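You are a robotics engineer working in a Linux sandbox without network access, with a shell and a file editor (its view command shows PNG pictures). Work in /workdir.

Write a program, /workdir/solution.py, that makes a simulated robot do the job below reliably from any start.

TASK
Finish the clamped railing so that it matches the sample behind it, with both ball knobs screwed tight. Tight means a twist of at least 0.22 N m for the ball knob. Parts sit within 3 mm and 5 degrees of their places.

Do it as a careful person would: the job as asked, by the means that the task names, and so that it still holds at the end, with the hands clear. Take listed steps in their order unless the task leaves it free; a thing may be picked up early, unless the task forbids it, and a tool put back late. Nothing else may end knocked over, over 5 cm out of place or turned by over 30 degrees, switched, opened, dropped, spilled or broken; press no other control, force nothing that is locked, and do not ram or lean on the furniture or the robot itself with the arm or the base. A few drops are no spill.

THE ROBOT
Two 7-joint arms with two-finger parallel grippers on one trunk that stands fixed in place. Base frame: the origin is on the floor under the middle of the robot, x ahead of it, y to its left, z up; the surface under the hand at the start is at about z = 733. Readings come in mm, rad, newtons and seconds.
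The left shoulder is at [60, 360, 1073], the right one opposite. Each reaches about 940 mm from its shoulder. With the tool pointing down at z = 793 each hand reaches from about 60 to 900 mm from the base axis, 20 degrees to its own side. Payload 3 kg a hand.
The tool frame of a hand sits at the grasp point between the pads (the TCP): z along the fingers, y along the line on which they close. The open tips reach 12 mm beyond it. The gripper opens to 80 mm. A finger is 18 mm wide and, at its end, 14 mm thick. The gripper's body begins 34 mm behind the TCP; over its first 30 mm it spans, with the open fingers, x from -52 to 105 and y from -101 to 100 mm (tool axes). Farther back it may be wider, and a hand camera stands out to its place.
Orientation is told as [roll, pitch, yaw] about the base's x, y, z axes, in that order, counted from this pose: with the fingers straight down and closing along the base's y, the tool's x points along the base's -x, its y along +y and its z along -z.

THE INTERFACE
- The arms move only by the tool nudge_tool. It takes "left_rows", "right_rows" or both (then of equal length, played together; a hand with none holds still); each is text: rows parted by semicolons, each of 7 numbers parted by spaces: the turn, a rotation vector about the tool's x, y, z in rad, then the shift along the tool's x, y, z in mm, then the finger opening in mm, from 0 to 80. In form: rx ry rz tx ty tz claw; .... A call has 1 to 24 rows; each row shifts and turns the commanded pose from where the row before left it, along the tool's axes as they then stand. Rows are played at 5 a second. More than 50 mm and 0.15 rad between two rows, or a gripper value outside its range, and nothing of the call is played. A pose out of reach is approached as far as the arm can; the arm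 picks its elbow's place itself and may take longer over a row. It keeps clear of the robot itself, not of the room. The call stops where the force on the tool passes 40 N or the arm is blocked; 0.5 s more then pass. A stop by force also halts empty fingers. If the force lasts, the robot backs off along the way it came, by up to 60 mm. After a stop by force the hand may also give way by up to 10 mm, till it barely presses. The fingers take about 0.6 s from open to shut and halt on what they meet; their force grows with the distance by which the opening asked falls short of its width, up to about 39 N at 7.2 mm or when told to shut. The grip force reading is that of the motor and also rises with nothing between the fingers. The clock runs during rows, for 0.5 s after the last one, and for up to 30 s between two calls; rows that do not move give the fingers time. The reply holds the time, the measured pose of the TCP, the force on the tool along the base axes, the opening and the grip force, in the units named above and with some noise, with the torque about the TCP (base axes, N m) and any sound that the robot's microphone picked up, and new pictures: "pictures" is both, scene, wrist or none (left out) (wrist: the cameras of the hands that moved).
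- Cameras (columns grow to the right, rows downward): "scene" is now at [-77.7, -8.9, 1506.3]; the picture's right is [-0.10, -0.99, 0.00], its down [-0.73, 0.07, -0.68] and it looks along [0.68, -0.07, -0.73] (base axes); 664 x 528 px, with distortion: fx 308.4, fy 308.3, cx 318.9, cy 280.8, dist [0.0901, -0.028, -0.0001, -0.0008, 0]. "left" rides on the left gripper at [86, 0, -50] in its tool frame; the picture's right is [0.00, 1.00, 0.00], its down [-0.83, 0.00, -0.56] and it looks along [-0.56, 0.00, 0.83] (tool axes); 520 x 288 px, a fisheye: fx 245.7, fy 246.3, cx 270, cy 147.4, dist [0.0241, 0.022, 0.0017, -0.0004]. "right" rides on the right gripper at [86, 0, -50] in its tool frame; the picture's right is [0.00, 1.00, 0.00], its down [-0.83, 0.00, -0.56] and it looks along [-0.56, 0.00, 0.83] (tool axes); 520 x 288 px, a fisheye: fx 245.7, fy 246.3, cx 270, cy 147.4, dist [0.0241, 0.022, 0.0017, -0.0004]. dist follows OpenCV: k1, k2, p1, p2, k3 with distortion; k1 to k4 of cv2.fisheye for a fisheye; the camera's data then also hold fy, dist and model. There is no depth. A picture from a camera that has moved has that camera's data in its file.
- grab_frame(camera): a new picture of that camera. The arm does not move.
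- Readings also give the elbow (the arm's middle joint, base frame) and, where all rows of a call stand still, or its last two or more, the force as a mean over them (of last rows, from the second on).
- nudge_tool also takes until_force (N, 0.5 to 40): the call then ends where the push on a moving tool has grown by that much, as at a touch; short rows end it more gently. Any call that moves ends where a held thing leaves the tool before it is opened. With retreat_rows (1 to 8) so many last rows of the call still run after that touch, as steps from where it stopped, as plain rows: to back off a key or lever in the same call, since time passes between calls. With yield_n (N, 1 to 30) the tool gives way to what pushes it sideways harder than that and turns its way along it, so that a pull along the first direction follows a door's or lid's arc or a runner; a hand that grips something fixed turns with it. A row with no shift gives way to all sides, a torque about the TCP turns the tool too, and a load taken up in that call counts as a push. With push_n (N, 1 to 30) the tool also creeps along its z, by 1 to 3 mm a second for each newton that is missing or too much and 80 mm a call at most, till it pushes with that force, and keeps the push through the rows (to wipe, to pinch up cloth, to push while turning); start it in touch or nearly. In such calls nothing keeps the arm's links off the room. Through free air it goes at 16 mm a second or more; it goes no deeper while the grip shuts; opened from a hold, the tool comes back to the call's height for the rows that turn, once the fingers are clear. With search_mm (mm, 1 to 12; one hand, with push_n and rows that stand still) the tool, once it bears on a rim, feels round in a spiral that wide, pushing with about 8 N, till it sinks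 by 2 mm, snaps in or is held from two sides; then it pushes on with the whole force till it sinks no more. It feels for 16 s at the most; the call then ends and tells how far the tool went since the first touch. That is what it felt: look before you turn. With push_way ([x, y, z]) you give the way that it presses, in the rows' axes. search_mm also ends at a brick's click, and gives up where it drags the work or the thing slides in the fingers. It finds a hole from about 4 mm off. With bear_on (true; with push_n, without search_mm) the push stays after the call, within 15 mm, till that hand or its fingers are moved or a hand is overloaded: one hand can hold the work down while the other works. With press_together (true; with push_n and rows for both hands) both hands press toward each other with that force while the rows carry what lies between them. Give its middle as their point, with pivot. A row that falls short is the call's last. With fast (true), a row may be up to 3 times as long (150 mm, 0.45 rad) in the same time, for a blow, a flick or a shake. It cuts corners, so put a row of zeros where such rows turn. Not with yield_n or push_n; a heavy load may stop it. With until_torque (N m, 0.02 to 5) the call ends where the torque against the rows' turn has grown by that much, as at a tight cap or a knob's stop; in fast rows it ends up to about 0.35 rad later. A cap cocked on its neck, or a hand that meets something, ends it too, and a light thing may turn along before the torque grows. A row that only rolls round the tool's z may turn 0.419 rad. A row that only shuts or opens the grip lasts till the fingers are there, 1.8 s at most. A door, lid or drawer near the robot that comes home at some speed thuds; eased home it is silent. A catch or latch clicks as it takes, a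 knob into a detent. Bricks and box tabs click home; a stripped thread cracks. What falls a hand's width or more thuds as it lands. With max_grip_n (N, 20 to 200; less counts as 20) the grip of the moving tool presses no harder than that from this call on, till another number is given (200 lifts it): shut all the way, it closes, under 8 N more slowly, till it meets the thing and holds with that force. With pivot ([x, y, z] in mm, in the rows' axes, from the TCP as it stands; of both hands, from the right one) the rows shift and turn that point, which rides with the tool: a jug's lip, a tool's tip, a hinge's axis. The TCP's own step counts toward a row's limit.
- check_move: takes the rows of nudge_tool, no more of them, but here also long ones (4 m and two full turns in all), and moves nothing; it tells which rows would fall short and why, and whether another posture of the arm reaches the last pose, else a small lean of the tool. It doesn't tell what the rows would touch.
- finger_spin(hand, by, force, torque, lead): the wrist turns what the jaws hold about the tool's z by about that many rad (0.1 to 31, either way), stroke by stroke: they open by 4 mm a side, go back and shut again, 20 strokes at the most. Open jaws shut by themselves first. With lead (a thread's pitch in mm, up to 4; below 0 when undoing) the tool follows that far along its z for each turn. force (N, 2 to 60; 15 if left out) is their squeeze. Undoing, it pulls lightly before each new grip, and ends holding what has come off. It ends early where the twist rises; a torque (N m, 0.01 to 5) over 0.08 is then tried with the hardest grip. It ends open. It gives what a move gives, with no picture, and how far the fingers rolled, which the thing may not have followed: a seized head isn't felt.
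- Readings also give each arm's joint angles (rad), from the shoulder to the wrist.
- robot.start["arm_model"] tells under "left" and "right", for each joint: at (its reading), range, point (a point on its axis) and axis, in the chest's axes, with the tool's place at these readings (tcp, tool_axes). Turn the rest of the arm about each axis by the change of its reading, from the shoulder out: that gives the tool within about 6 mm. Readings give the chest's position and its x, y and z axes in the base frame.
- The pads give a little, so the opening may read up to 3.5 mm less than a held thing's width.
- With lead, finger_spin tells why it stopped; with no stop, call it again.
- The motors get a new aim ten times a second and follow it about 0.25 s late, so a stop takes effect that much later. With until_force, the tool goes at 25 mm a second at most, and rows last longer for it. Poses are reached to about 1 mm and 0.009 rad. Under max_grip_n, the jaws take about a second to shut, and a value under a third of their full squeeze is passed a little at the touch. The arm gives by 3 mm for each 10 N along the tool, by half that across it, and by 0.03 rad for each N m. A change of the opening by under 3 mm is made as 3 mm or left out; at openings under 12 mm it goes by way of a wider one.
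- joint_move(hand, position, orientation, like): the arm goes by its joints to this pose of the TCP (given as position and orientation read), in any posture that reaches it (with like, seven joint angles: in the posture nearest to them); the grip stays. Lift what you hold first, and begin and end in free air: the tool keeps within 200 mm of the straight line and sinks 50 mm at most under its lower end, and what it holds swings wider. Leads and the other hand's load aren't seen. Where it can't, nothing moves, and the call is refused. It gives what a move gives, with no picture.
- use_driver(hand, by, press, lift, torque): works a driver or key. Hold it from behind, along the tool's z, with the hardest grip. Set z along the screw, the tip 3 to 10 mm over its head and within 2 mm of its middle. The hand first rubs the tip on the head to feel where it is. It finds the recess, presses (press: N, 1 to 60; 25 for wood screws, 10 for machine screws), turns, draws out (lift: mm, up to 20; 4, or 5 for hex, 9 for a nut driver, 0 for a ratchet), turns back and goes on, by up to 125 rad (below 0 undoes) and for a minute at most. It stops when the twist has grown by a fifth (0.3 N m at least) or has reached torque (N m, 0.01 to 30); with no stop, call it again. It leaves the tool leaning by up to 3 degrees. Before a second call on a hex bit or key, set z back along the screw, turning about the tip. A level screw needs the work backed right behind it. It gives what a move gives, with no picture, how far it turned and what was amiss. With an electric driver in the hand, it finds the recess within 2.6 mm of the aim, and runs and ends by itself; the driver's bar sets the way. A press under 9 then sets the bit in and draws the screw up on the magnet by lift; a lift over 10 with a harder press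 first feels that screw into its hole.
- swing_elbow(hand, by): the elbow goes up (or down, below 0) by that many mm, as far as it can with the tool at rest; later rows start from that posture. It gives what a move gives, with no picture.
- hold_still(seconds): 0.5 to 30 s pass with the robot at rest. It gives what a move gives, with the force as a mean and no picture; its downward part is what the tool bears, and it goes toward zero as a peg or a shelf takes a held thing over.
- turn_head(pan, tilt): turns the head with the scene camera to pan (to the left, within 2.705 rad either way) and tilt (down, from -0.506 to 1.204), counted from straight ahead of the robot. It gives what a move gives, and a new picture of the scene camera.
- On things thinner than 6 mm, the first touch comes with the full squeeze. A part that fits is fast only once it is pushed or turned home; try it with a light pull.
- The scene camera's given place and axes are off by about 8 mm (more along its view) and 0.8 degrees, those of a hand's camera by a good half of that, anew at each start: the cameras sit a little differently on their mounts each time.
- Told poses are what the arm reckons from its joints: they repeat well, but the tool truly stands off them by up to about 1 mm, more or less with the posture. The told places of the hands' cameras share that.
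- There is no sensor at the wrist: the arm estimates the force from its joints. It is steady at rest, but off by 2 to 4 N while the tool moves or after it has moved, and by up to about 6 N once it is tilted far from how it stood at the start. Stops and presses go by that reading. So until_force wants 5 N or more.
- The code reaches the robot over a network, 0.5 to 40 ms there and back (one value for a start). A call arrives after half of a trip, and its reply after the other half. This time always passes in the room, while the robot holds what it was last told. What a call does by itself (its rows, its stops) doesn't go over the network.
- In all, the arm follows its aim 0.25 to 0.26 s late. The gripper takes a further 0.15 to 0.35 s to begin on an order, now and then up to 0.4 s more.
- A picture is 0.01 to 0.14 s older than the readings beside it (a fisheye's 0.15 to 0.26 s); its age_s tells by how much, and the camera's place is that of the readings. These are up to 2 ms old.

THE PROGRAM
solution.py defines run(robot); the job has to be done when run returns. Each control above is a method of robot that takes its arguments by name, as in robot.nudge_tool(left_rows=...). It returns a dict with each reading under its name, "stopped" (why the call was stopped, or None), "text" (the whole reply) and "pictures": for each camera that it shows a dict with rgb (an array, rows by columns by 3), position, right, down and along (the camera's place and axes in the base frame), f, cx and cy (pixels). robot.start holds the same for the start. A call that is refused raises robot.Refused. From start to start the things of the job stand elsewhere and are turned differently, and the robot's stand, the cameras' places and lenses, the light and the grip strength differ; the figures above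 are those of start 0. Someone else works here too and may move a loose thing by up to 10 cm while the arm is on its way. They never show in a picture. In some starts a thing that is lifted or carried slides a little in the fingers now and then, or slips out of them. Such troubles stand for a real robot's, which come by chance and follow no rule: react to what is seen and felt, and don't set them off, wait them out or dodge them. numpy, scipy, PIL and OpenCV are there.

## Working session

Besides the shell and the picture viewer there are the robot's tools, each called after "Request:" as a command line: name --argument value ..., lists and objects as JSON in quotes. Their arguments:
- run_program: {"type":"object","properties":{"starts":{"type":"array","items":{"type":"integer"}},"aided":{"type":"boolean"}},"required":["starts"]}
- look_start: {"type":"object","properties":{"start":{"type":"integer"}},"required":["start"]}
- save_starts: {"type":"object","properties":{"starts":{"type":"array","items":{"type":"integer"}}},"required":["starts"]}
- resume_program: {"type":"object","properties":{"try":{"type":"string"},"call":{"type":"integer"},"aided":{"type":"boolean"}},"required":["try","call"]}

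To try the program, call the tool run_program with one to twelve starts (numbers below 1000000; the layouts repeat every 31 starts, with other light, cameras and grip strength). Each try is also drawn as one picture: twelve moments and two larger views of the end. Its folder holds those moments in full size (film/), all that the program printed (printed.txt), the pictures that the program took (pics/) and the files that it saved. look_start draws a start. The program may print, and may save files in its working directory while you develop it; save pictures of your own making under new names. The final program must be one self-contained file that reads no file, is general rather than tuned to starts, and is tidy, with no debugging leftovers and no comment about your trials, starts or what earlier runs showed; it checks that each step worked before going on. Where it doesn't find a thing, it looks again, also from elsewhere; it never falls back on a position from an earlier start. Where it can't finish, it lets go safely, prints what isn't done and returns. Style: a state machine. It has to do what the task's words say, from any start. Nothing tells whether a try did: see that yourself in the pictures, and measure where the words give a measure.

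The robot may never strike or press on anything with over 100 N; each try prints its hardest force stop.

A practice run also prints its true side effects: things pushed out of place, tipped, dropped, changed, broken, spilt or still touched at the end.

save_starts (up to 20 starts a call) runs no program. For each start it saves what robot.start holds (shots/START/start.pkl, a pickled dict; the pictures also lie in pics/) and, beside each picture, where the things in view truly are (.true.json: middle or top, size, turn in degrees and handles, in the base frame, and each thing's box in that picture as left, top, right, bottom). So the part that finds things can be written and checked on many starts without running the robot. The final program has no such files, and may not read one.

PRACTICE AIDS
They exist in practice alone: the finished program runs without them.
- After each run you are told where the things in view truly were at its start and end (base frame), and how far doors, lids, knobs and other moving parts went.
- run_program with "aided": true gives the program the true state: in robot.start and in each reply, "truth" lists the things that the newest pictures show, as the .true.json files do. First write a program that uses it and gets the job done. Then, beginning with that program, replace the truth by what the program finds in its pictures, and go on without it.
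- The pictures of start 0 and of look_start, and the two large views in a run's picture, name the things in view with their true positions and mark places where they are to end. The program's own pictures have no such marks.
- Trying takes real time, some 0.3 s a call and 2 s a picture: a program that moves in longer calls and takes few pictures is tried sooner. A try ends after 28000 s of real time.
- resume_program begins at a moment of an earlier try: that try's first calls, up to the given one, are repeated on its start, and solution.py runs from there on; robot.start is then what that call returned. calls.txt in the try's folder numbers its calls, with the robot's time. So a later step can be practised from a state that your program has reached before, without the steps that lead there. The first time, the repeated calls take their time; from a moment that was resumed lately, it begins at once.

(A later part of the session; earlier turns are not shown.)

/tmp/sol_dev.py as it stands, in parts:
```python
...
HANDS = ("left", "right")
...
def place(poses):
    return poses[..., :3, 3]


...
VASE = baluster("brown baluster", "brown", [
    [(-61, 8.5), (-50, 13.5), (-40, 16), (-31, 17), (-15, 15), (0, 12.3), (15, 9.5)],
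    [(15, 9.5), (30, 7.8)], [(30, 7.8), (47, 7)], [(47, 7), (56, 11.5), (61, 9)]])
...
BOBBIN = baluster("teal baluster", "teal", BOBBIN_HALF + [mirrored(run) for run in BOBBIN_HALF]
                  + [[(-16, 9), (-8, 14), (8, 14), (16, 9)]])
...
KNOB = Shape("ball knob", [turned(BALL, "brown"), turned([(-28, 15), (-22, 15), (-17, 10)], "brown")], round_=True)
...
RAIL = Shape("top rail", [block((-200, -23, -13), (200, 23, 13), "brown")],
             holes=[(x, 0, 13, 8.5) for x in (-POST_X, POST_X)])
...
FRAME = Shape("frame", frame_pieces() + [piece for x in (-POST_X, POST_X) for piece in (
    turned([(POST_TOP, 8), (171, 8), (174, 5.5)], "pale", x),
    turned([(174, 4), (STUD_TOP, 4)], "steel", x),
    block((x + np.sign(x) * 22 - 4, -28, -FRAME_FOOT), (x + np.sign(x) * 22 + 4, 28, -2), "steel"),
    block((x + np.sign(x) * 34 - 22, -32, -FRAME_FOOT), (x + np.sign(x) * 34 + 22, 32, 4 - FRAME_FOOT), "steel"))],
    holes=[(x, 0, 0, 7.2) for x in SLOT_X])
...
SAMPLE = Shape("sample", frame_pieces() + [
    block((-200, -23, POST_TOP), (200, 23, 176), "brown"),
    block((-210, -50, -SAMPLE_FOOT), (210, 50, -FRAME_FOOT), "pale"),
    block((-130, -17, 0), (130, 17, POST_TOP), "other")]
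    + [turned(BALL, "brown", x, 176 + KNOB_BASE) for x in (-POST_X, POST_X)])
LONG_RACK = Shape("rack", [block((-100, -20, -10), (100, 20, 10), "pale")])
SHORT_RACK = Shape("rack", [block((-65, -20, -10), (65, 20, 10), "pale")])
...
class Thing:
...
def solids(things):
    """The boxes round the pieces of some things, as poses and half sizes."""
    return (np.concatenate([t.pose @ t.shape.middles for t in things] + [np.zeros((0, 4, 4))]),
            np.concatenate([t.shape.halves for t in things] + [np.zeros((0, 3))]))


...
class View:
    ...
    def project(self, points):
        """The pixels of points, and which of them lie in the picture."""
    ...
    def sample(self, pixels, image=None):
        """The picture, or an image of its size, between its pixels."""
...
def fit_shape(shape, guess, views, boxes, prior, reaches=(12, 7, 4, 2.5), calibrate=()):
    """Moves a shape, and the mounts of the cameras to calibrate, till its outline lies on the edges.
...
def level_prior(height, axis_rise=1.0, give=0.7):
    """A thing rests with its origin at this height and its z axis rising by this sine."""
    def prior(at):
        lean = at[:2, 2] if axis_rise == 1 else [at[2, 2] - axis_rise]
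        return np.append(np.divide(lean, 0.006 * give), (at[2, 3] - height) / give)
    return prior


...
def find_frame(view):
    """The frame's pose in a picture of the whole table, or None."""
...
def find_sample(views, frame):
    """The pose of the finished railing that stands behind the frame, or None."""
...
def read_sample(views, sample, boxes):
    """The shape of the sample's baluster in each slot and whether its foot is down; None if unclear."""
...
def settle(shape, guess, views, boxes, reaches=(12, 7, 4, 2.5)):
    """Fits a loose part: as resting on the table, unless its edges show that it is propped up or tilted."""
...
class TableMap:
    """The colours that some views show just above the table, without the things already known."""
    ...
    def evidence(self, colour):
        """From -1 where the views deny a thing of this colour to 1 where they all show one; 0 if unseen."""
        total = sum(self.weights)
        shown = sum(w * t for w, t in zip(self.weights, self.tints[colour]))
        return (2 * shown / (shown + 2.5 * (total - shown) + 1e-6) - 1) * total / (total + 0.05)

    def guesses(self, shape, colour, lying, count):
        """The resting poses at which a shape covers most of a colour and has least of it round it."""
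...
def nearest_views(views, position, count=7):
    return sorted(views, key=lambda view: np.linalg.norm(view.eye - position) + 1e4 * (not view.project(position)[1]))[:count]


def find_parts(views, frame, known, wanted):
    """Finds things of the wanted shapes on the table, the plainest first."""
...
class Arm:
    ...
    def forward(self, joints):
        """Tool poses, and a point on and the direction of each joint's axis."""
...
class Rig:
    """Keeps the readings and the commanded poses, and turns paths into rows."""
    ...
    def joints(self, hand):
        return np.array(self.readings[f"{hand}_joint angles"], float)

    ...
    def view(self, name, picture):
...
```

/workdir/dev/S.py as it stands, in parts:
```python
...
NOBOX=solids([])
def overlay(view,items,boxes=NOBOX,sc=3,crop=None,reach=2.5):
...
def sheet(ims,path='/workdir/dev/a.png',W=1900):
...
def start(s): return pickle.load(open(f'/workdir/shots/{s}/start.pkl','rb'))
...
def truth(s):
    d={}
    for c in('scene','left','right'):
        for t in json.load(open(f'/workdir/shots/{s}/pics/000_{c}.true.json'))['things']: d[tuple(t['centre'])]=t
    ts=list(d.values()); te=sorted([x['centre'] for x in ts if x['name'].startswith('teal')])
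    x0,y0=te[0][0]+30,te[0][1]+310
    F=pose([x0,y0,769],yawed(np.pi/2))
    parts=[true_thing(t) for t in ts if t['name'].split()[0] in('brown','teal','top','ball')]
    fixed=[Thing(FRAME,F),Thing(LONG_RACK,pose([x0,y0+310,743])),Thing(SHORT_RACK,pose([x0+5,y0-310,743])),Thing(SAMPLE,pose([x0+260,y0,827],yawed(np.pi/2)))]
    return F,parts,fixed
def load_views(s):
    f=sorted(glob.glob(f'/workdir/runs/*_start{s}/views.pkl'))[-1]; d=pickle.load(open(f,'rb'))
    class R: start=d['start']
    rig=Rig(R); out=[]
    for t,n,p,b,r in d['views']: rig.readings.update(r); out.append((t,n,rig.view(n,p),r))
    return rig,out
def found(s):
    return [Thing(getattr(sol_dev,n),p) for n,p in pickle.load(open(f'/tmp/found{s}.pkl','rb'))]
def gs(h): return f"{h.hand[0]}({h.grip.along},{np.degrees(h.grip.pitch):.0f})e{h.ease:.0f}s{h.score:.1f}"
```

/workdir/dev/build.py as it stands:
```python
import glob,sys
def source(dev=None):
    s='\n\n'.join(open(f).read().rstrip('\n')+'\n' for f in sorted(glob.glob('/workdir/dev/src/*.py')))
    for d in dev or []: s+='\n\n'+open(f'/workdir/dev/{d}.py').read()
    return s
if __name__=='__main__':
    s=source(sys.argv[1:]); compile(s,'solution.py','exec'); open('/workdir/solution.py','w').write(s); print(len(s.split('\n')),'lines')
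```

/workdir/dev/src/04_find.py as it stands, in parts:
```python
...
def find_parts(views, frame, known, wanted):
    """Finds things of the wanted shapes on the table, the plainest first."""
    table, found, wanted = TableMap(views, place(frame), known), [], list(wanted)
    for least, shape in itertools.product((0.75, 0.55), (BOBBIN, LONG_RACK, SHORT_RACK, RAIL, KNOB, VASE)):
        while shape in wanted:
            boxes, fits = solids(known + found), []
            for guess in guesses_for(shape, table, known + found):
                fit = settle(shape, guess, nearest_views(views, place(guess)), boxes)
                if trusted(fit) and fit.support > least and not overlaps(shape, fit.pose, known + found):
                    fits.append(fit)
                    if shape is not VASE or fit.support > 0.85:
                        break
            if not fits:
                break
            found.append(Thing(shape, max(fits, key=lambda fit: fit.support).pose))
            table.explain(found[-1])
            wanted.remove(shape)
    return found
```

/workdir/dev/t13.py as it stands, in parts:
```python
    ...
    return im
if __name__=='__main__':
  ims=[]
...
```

```bash
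cd /workdir/dev && cat > t8.py <<'E'
from S import *
def err(t,parts):
    c=[p for p in parts if p.shape is t.shape]
    p=min(c,key=lambda p:np.linalg.norm(place(p.pose)-place(t.pose))); return np.linalg.norm(place(t.pose)-place(p.pose))
NAMES=['FRAME','SAMPLE','VASE','BOBBIN','KNOB','RAIL','LONG_RACK','SHORT_RACK']
if __name__=='__main__':
  for s in map(int,sys.argv[1:]):
    rig,V=load_views(s); F,parts,fixed=truth(s); vs=[v for t,n,v,r in V]; t0=time.time()
    F1=find_frame(vs[0]); t1=time.time()
    f=fit_shape(FRAME,F1,vs,NOBOX,level_prior(769,give=.5),reaches=(30,22,16,12,8,6,4,2.5,2),calibrate=list(rig.cameras.values())); t2=time.time()
    S=find_sample(vs,f.pose); known=[Thing(FRAME,f.pose),Thing(SAMPLE,S)]
    pat=read_sample(vs,S,solids(known[:1])); t3=time.time()
    fo=find_parts(vs,f.pose,known,[VASE]*3+[BOBBIN]*2+[KNOB]*2+[RAIL,LONG_RACK,SHORT_RACK]); t4=time.time()
    print(s,(place(f.pose)-place(F)).round(1),round(f.support,2),pat and ''.join(p[0].name[0]+['','^'][not p[1]] for p in pat),len(fo),f'{t4-t3:.0f}s',' '.join(f'{t.shape.name[:2]}{err(t,parts):.0f}' for t in fo if t.shape.name!='rack'))
    pickle.dump([(NAMES[[getattr(sol_dev,n) for n in NAMES].index(t.shape)],t.pose) for t in known+fo],open(f'/tmp/found{s}.pkl','wb'))
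E
export OMP_NUM_THREADS=1 OPENBLAS_NUM_THREADS=1; (python3 t8.py 1 2 4 6 7 9 10 12 14 15 > /tmp/a1.txt 2>&1 &  sleep 1; python3 t8.py 17 18 19 20 22 23 26 27 29 30 > /tmp/a2.txt 2>&1; wait); cat /tmp/a1.txt /tmp/a2.txt
```

```text
1 [ 0.4 -0.2 -0. ] 0.86 btbtb 10 14s te1 br1 br1 br1 te1 to0 ba1 ba1
2 [-0.  -0.2  0.3] 0.87 btbtb 10 10s te1 te0 to1 br1 br0 br0 ba0 ba1
4 [ 0.8 -1.3  0.8] 0.83 btbtb 10 16s te2 br2 br1 te1 to2 ba1 ba1 br1
6 [ 0.4  0.8 -0.6] 0.78 btbtb 8 16s te1 te1 to1 br2 br2 br2
7 [ 0.1 -0.1  0. ] 0.87 btbtb 10 8s te1 te1 to0 ba1 ba1 br1 br1 br1
9 [ 0.2 -0.3 -0.3] 0.88 btbtb 10 6s te0 te0 to1 ba1 br1 br0 br0 ba1
10 [ 0.3 -0.5  1.2] 0.85 btbtb 10 12s br2 br1 br1 te1 te1 to1 ba2 ba1
12 [ 0.5 -0.5 -1. ] 0.87 btbtb 10 13s te1 ba2 br2 br2 te1 to2 ba1 br2
14 [-0.4 -0.5  0. ] 0.94 btbtb 10 8s te1 te1 br1 br1 br0 to1 ba1 ba1
15 [ 0.1 -0.1 -0.3] 0.85 btbtb 10 9s te0 te1 to1 ba1 br1 br1 br1 ba1
17 [0.4 0.1 0.3] 0.87 btbtb 10 13s te1 to0 br1 br0 br1 te1 ba1 ba1
18 [ 0.1  0.2 -0.7] 0.93 btbtb 10 12s te1 te1 br0 br1 br0 to1 ba1 ba2
19 [-0.1 -0.8  0. ] 0.94 btbtb 10 12s te1 te1 to0 ba1 br1 br1 br2 ba0
20 [-0.1 -0.4 -1.1] 0.85 btbtb 10 9s te1 te1 br2 br2 br2 to1 ba1 ba1
22 [ 0.2 -0.5 -0.2] 0.9 btbtb 10 9s te1 te1 br1 br0 br1 to0 ba0 ba1
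23 [ 0.3 -0.2  0.5] 0.87 btbtb 10 8s te0 te0 to1 ba0 br1 br1 br1 ba1
26 [-0.2  0.1  0.2] 0.85 btbtb 10 9s to1 br1 br1 br1 te1 te1 ba0 ba0
27 [-0.5  1.2 -0.5] 0.8 btbtb 10 14s te2 te2 to1 ba2 ba2 br2 br1 br1
29 [ 0.2  0.  -0.9] 0.92 btbtb 10 7s te1 te1 to1 br1 br2 br1 ba1 ba1
30 [ 0.7  0.7 -0.7] 0.9 btbtb 10 11s te2 te2 ba2 br0 br1 to1 ba2 br1
```

```bash
cd /workdir/dev && export OMP_NUM_THREADS=1 OPENBLAS_NUM_THREADS=1; python3 t13.py 1 2 4 6 7 9 10 12 14 15 17 18 19 20 22 23 26 27 29 30 >/tmp/a1.txt; sed 's/np.float64//g' /tmp/a1.txt; cat > t14.py <<'E'
from S import *
rig,V=load_views(6); F,parts,fixed=truth(6); vs=[v for t,n,v,r in V]
f=fit_shape(FRAME,find_frame(vs[0]),vs,NOBOX,level_prior(769,give=.5),reaches=(30,22,16,12,8,6,4,2.5,2),calibrate=list(rig.cameras.values()))
ims=[]
for p in parts:
    if p.shape is KNOB:
        nv=nearest_views(vs,place(p.pose)); fit=settle(KNOB,p.pose,nv,NOBOX); print(fit.support,fit.count)
        ims+=[overlay(v,[(KNOB,fit.pose)],sc=5,crop=12) for v in nv if v.project(place(p.pose))[1]]
        for v in nv:
            px,ok=v.project(place(p.pose)[None]); rgb=v.sample(px)[0]; l=np.log(rgb+.02); print(ok,rgb,(l[0]-l[1]-.45*(l[1]-l[2])).round(2))
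sheet(ims,'/workdir/dev/b.png')
E
python3 t14.py
```

```text
1 [109. -90. -20.] free 2 left: reach 0 linkroom [] right: reach 1 linkroom [(20.0)]
4 [ 45. -25. -21.] free 0
6 [ 65. -22. -21.] free 2 left: reach 0 linkroom [] right: reach 2 linkroom [(35.0)]
7 [150. 173. -21.] free 8 left: reach 8 linkroom [(20.0), (35.0)] right: reach 0 linkroom []
12 [ 55. 106. -21.] free 17 left: reach 0 linkroom [] right: reach 0 linkroom []
26 [111.  92. -21.] free 33 left: reach 9 linkroom [(20.0), (35.0), (70.0)] right: reach 0 linkroom []
27 [ 71.  17. -20.] free 0
29 [ 78.  90. -20.] free 3 left: reach 0 linkroom [] right: reach 2 linkroom [(35.0)]
0.7648648648648648 283
[ True] [0.73 0.52 0.42] 0.25
[ True] [0.75 0.57 0.52] 0.22
[ True] [0.5  0.36 0.27] 0.19
[ True] [0.67 0.5  0.43] 0.23
[ True] [0.62 0.45 0.35] 0.22
[ True] [0.67 0.48 0.42] 0.25
[ True] [0.7  0.52 0.44] 0.23
0.7698630136986301 281
[ True] [0.62 0.46 0.4 ] 0.24
[ True] [0.73 0.53 0.48] 0.27
[ True] [0.68 0.51 0.46] 0.23
[ True] [0.64 0.46 0.4 ] 0.25
[ True] [0.4  0.34 0.31] 0.12
[ True] [0.74 0.52 0.41] 0.24
[ True] [0.75 0.52 0.41] 0.24
```

View /workdir/dev/b.png

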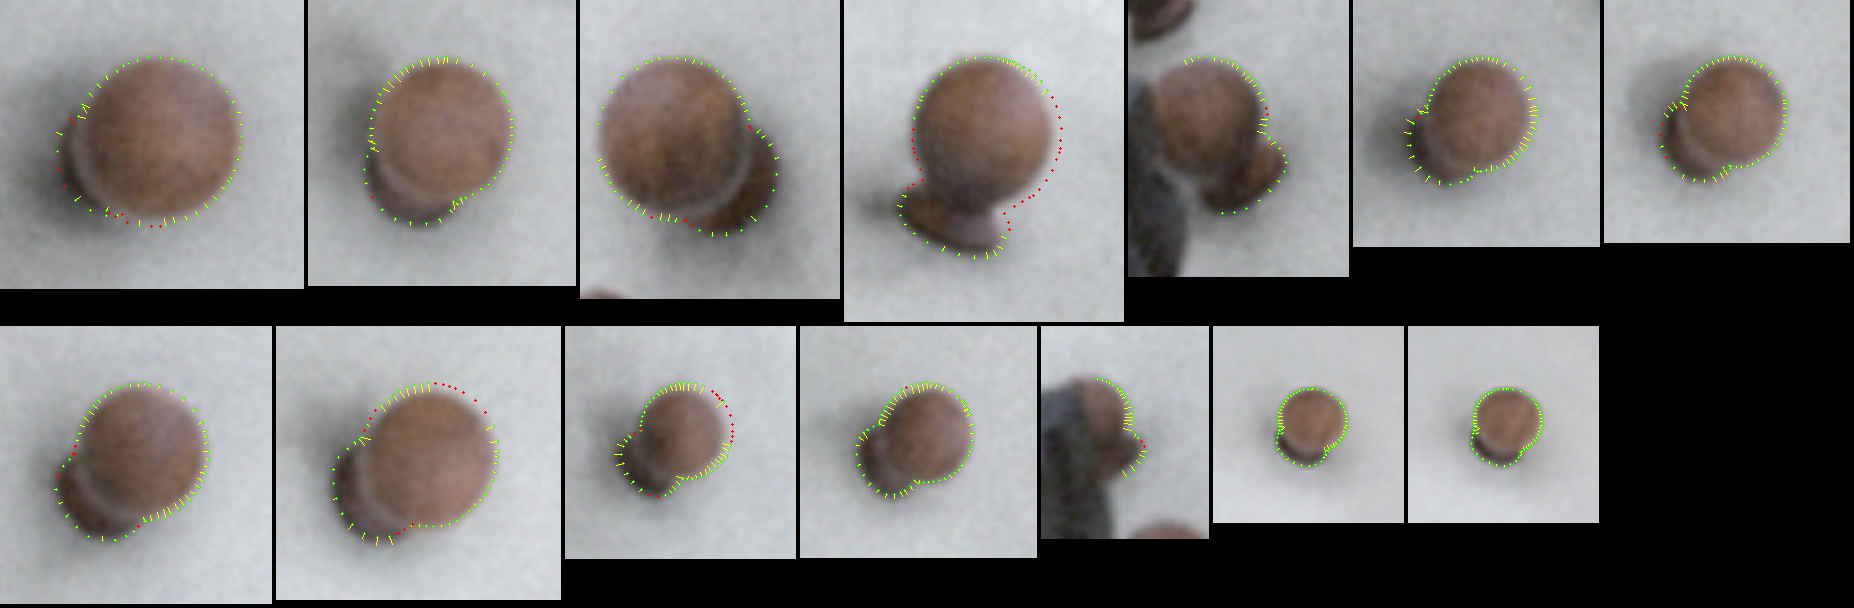

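```bash
cd /workdir/dev && export OMP_NUM_THREADS=1 OPENBLAS_NUM_THREADS=1; cat > t14.py <<'E'
from S import *
rig,V=load_views(6); F,parts,fixed=truth(6); vs=[v for t,n,v,r in V]
f=fit_shape(FRAME,find_frame(vs[0]),vs,NOBOX,level_prior(769,give=.5),reaches=(30,22,16,12,8,6,4,2.5,2),calibrate=list(rig.cameras.values()))
T=TableMap(vs,place(F),found(6)); print([place(g).round() for g in T.guesses(KNOB,'brown',False,8)])
e=T.evidence('brown'); im=cv2.resize(((e[::-1,::-1]+1)*127).astype(np.uint8),None,fx=2,fy=2); cv2.imwrite('b.png',im)
E
python3 t14.py; python3 t13.py 1 4 6 7 12 27 29 10 22 >/dev/null
```

```text
[array([ 468., -366.,  761.]), array([ 546., -240.,  761.]), array([678., 423., 761.]), array([777., -84., 761.]), array([834., 336., 761.]), array([585., 312., 761.]), array([ 645., -306.,  761.]), array([705., 405., 761.])]
```

View /workdir/dev/b.png

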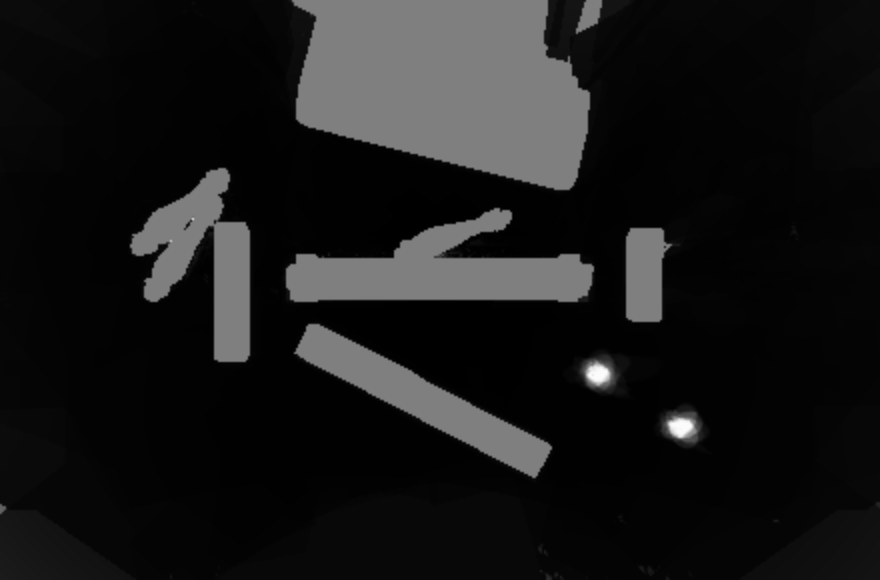

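View /workdir/dev/a.png

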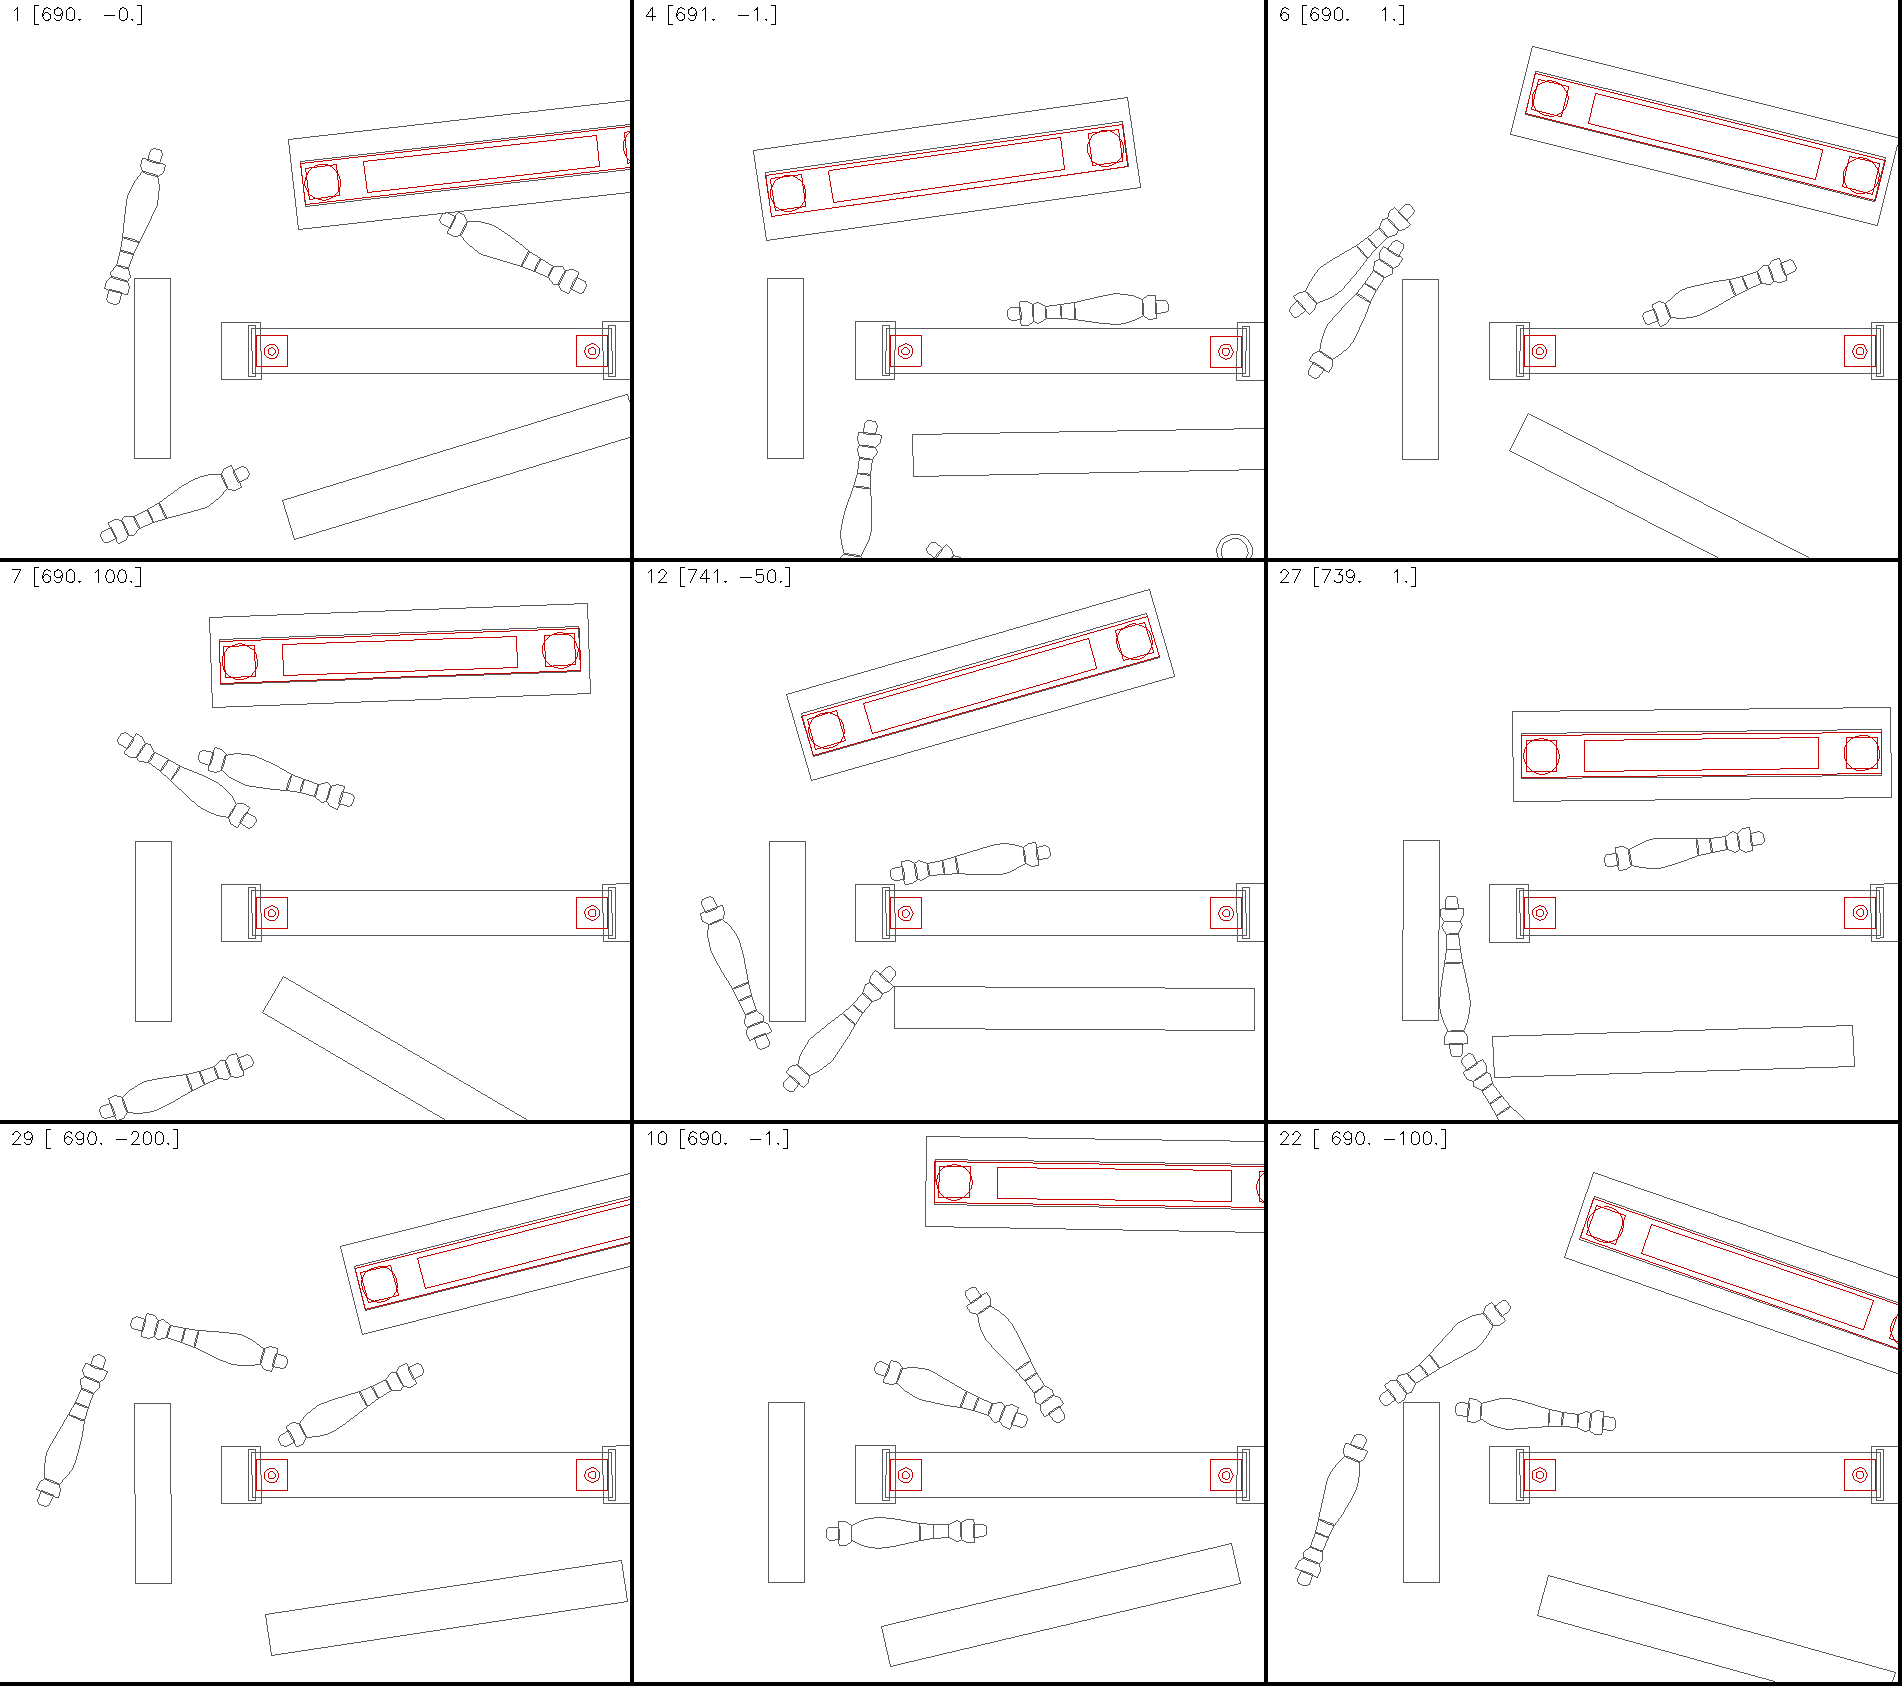

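```bash
cd /workdir/dev && export OMP_NUM_THREADS=1 OPENBLAS_NUM_THREADS=1; sed -i 's/itertools.product((0.75, 0.55), (BOBBIN/itertools.product((0.75, 0.55, 0.55), (BOBBIN/' src/04_find.py; python3 t8.py 6; cat > t15.py <<'E'
from S import *
def frames(arm,q):
    tools,P,D=arm.forward(q[None]); return tools[0],P[0],D[0]
ims=[]
for s in (0,21,5,16):
    st=start(s); rig=Rig(type('R',(),{'start':st})); v=rig.view('scene',st['pictures']['scene'])
    im=cv2.resize(np.asarray(st['pictures']['scene']['rgb'])[...,::-1].copy(),None,fx=1.4,fy=1.4)
    def line(a,b,c):
        px=v.project(np.linspace(a,b,10))[0]*1.4; cv2.polylines(im,[px.astype(np.int32)],False,c,2)
    for h in HANDS:
        T,P,D=frames(rig.arms[h],rig.joints(h))
        if s==0: print(h,P.round(),D.round(2),place(T),sep='\n')
        for k,c in zip((3,4,5,6),((255,0,0),(0,200,0),(0,0,255),(0,255,255))): line(P[k],P[k]+100*D[k],c); line(P[k],P[k]-100*D[k],(0,0,0))
    ims.append(im[:480])
sheet(ims)
E
python3 t15.py
```

```text
6 [ 0.4  0.8 -0.6] 0.78 btbtb 10 13s te1 te1 to1 br2 br2 br2 ba2 ba2
left
[[  60.  360. 1073.]
 [  60.  360. 1073.]
 [  20.  374. 1386.]
 [  94.  340. 1397.]
 [ 443.  181. 1311.]
 [ 443.  181. 1311.]
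 [ 523.  145. 1204.]]
[[ 0.    0.   -1.  ]
 [ 0.34  0.94  0.  ]
 [ 0.13 -0.05 -0.99]
 [ 0.42  0.91  0.01]
 [-0.83  0.37  0.42]
 [ 0.41  0.91 -0.  ]
 [ 0.    0.    1.  ]]
[ 522.83  144.84 1104.2 ]
right
[[  60. -360. 1073.]
 [  60. -360. 1073.]
 [  -4. -372. 1382.]
 [  73. -348. 1399.]
 [ 445. -239. 1338.]
 [ 445. -239. 1338.]
 [ 530. -215. 1230.]]
[[ 0.    0.    1.  ]
 [-0.17  0.98  0.  ]
 [-0.2  -0.04  0.98]
 [-0.29  0.96 -0.02]
 [ 0.9   0.26 -0.36]
 [-0.28  0.96 -0.  ]
 [-0.   -0.   -1.  ]]
[ 529.62 -214.82 1130.47]/workdir/dev/t15.py:9: RuntimeWarning: invalid value encountered in cast
  px=v.project(np.linspace(a,b,10))[0]*1.4; cv2.polylines(im,[px.astype(np.int32)],False,c,2)
```

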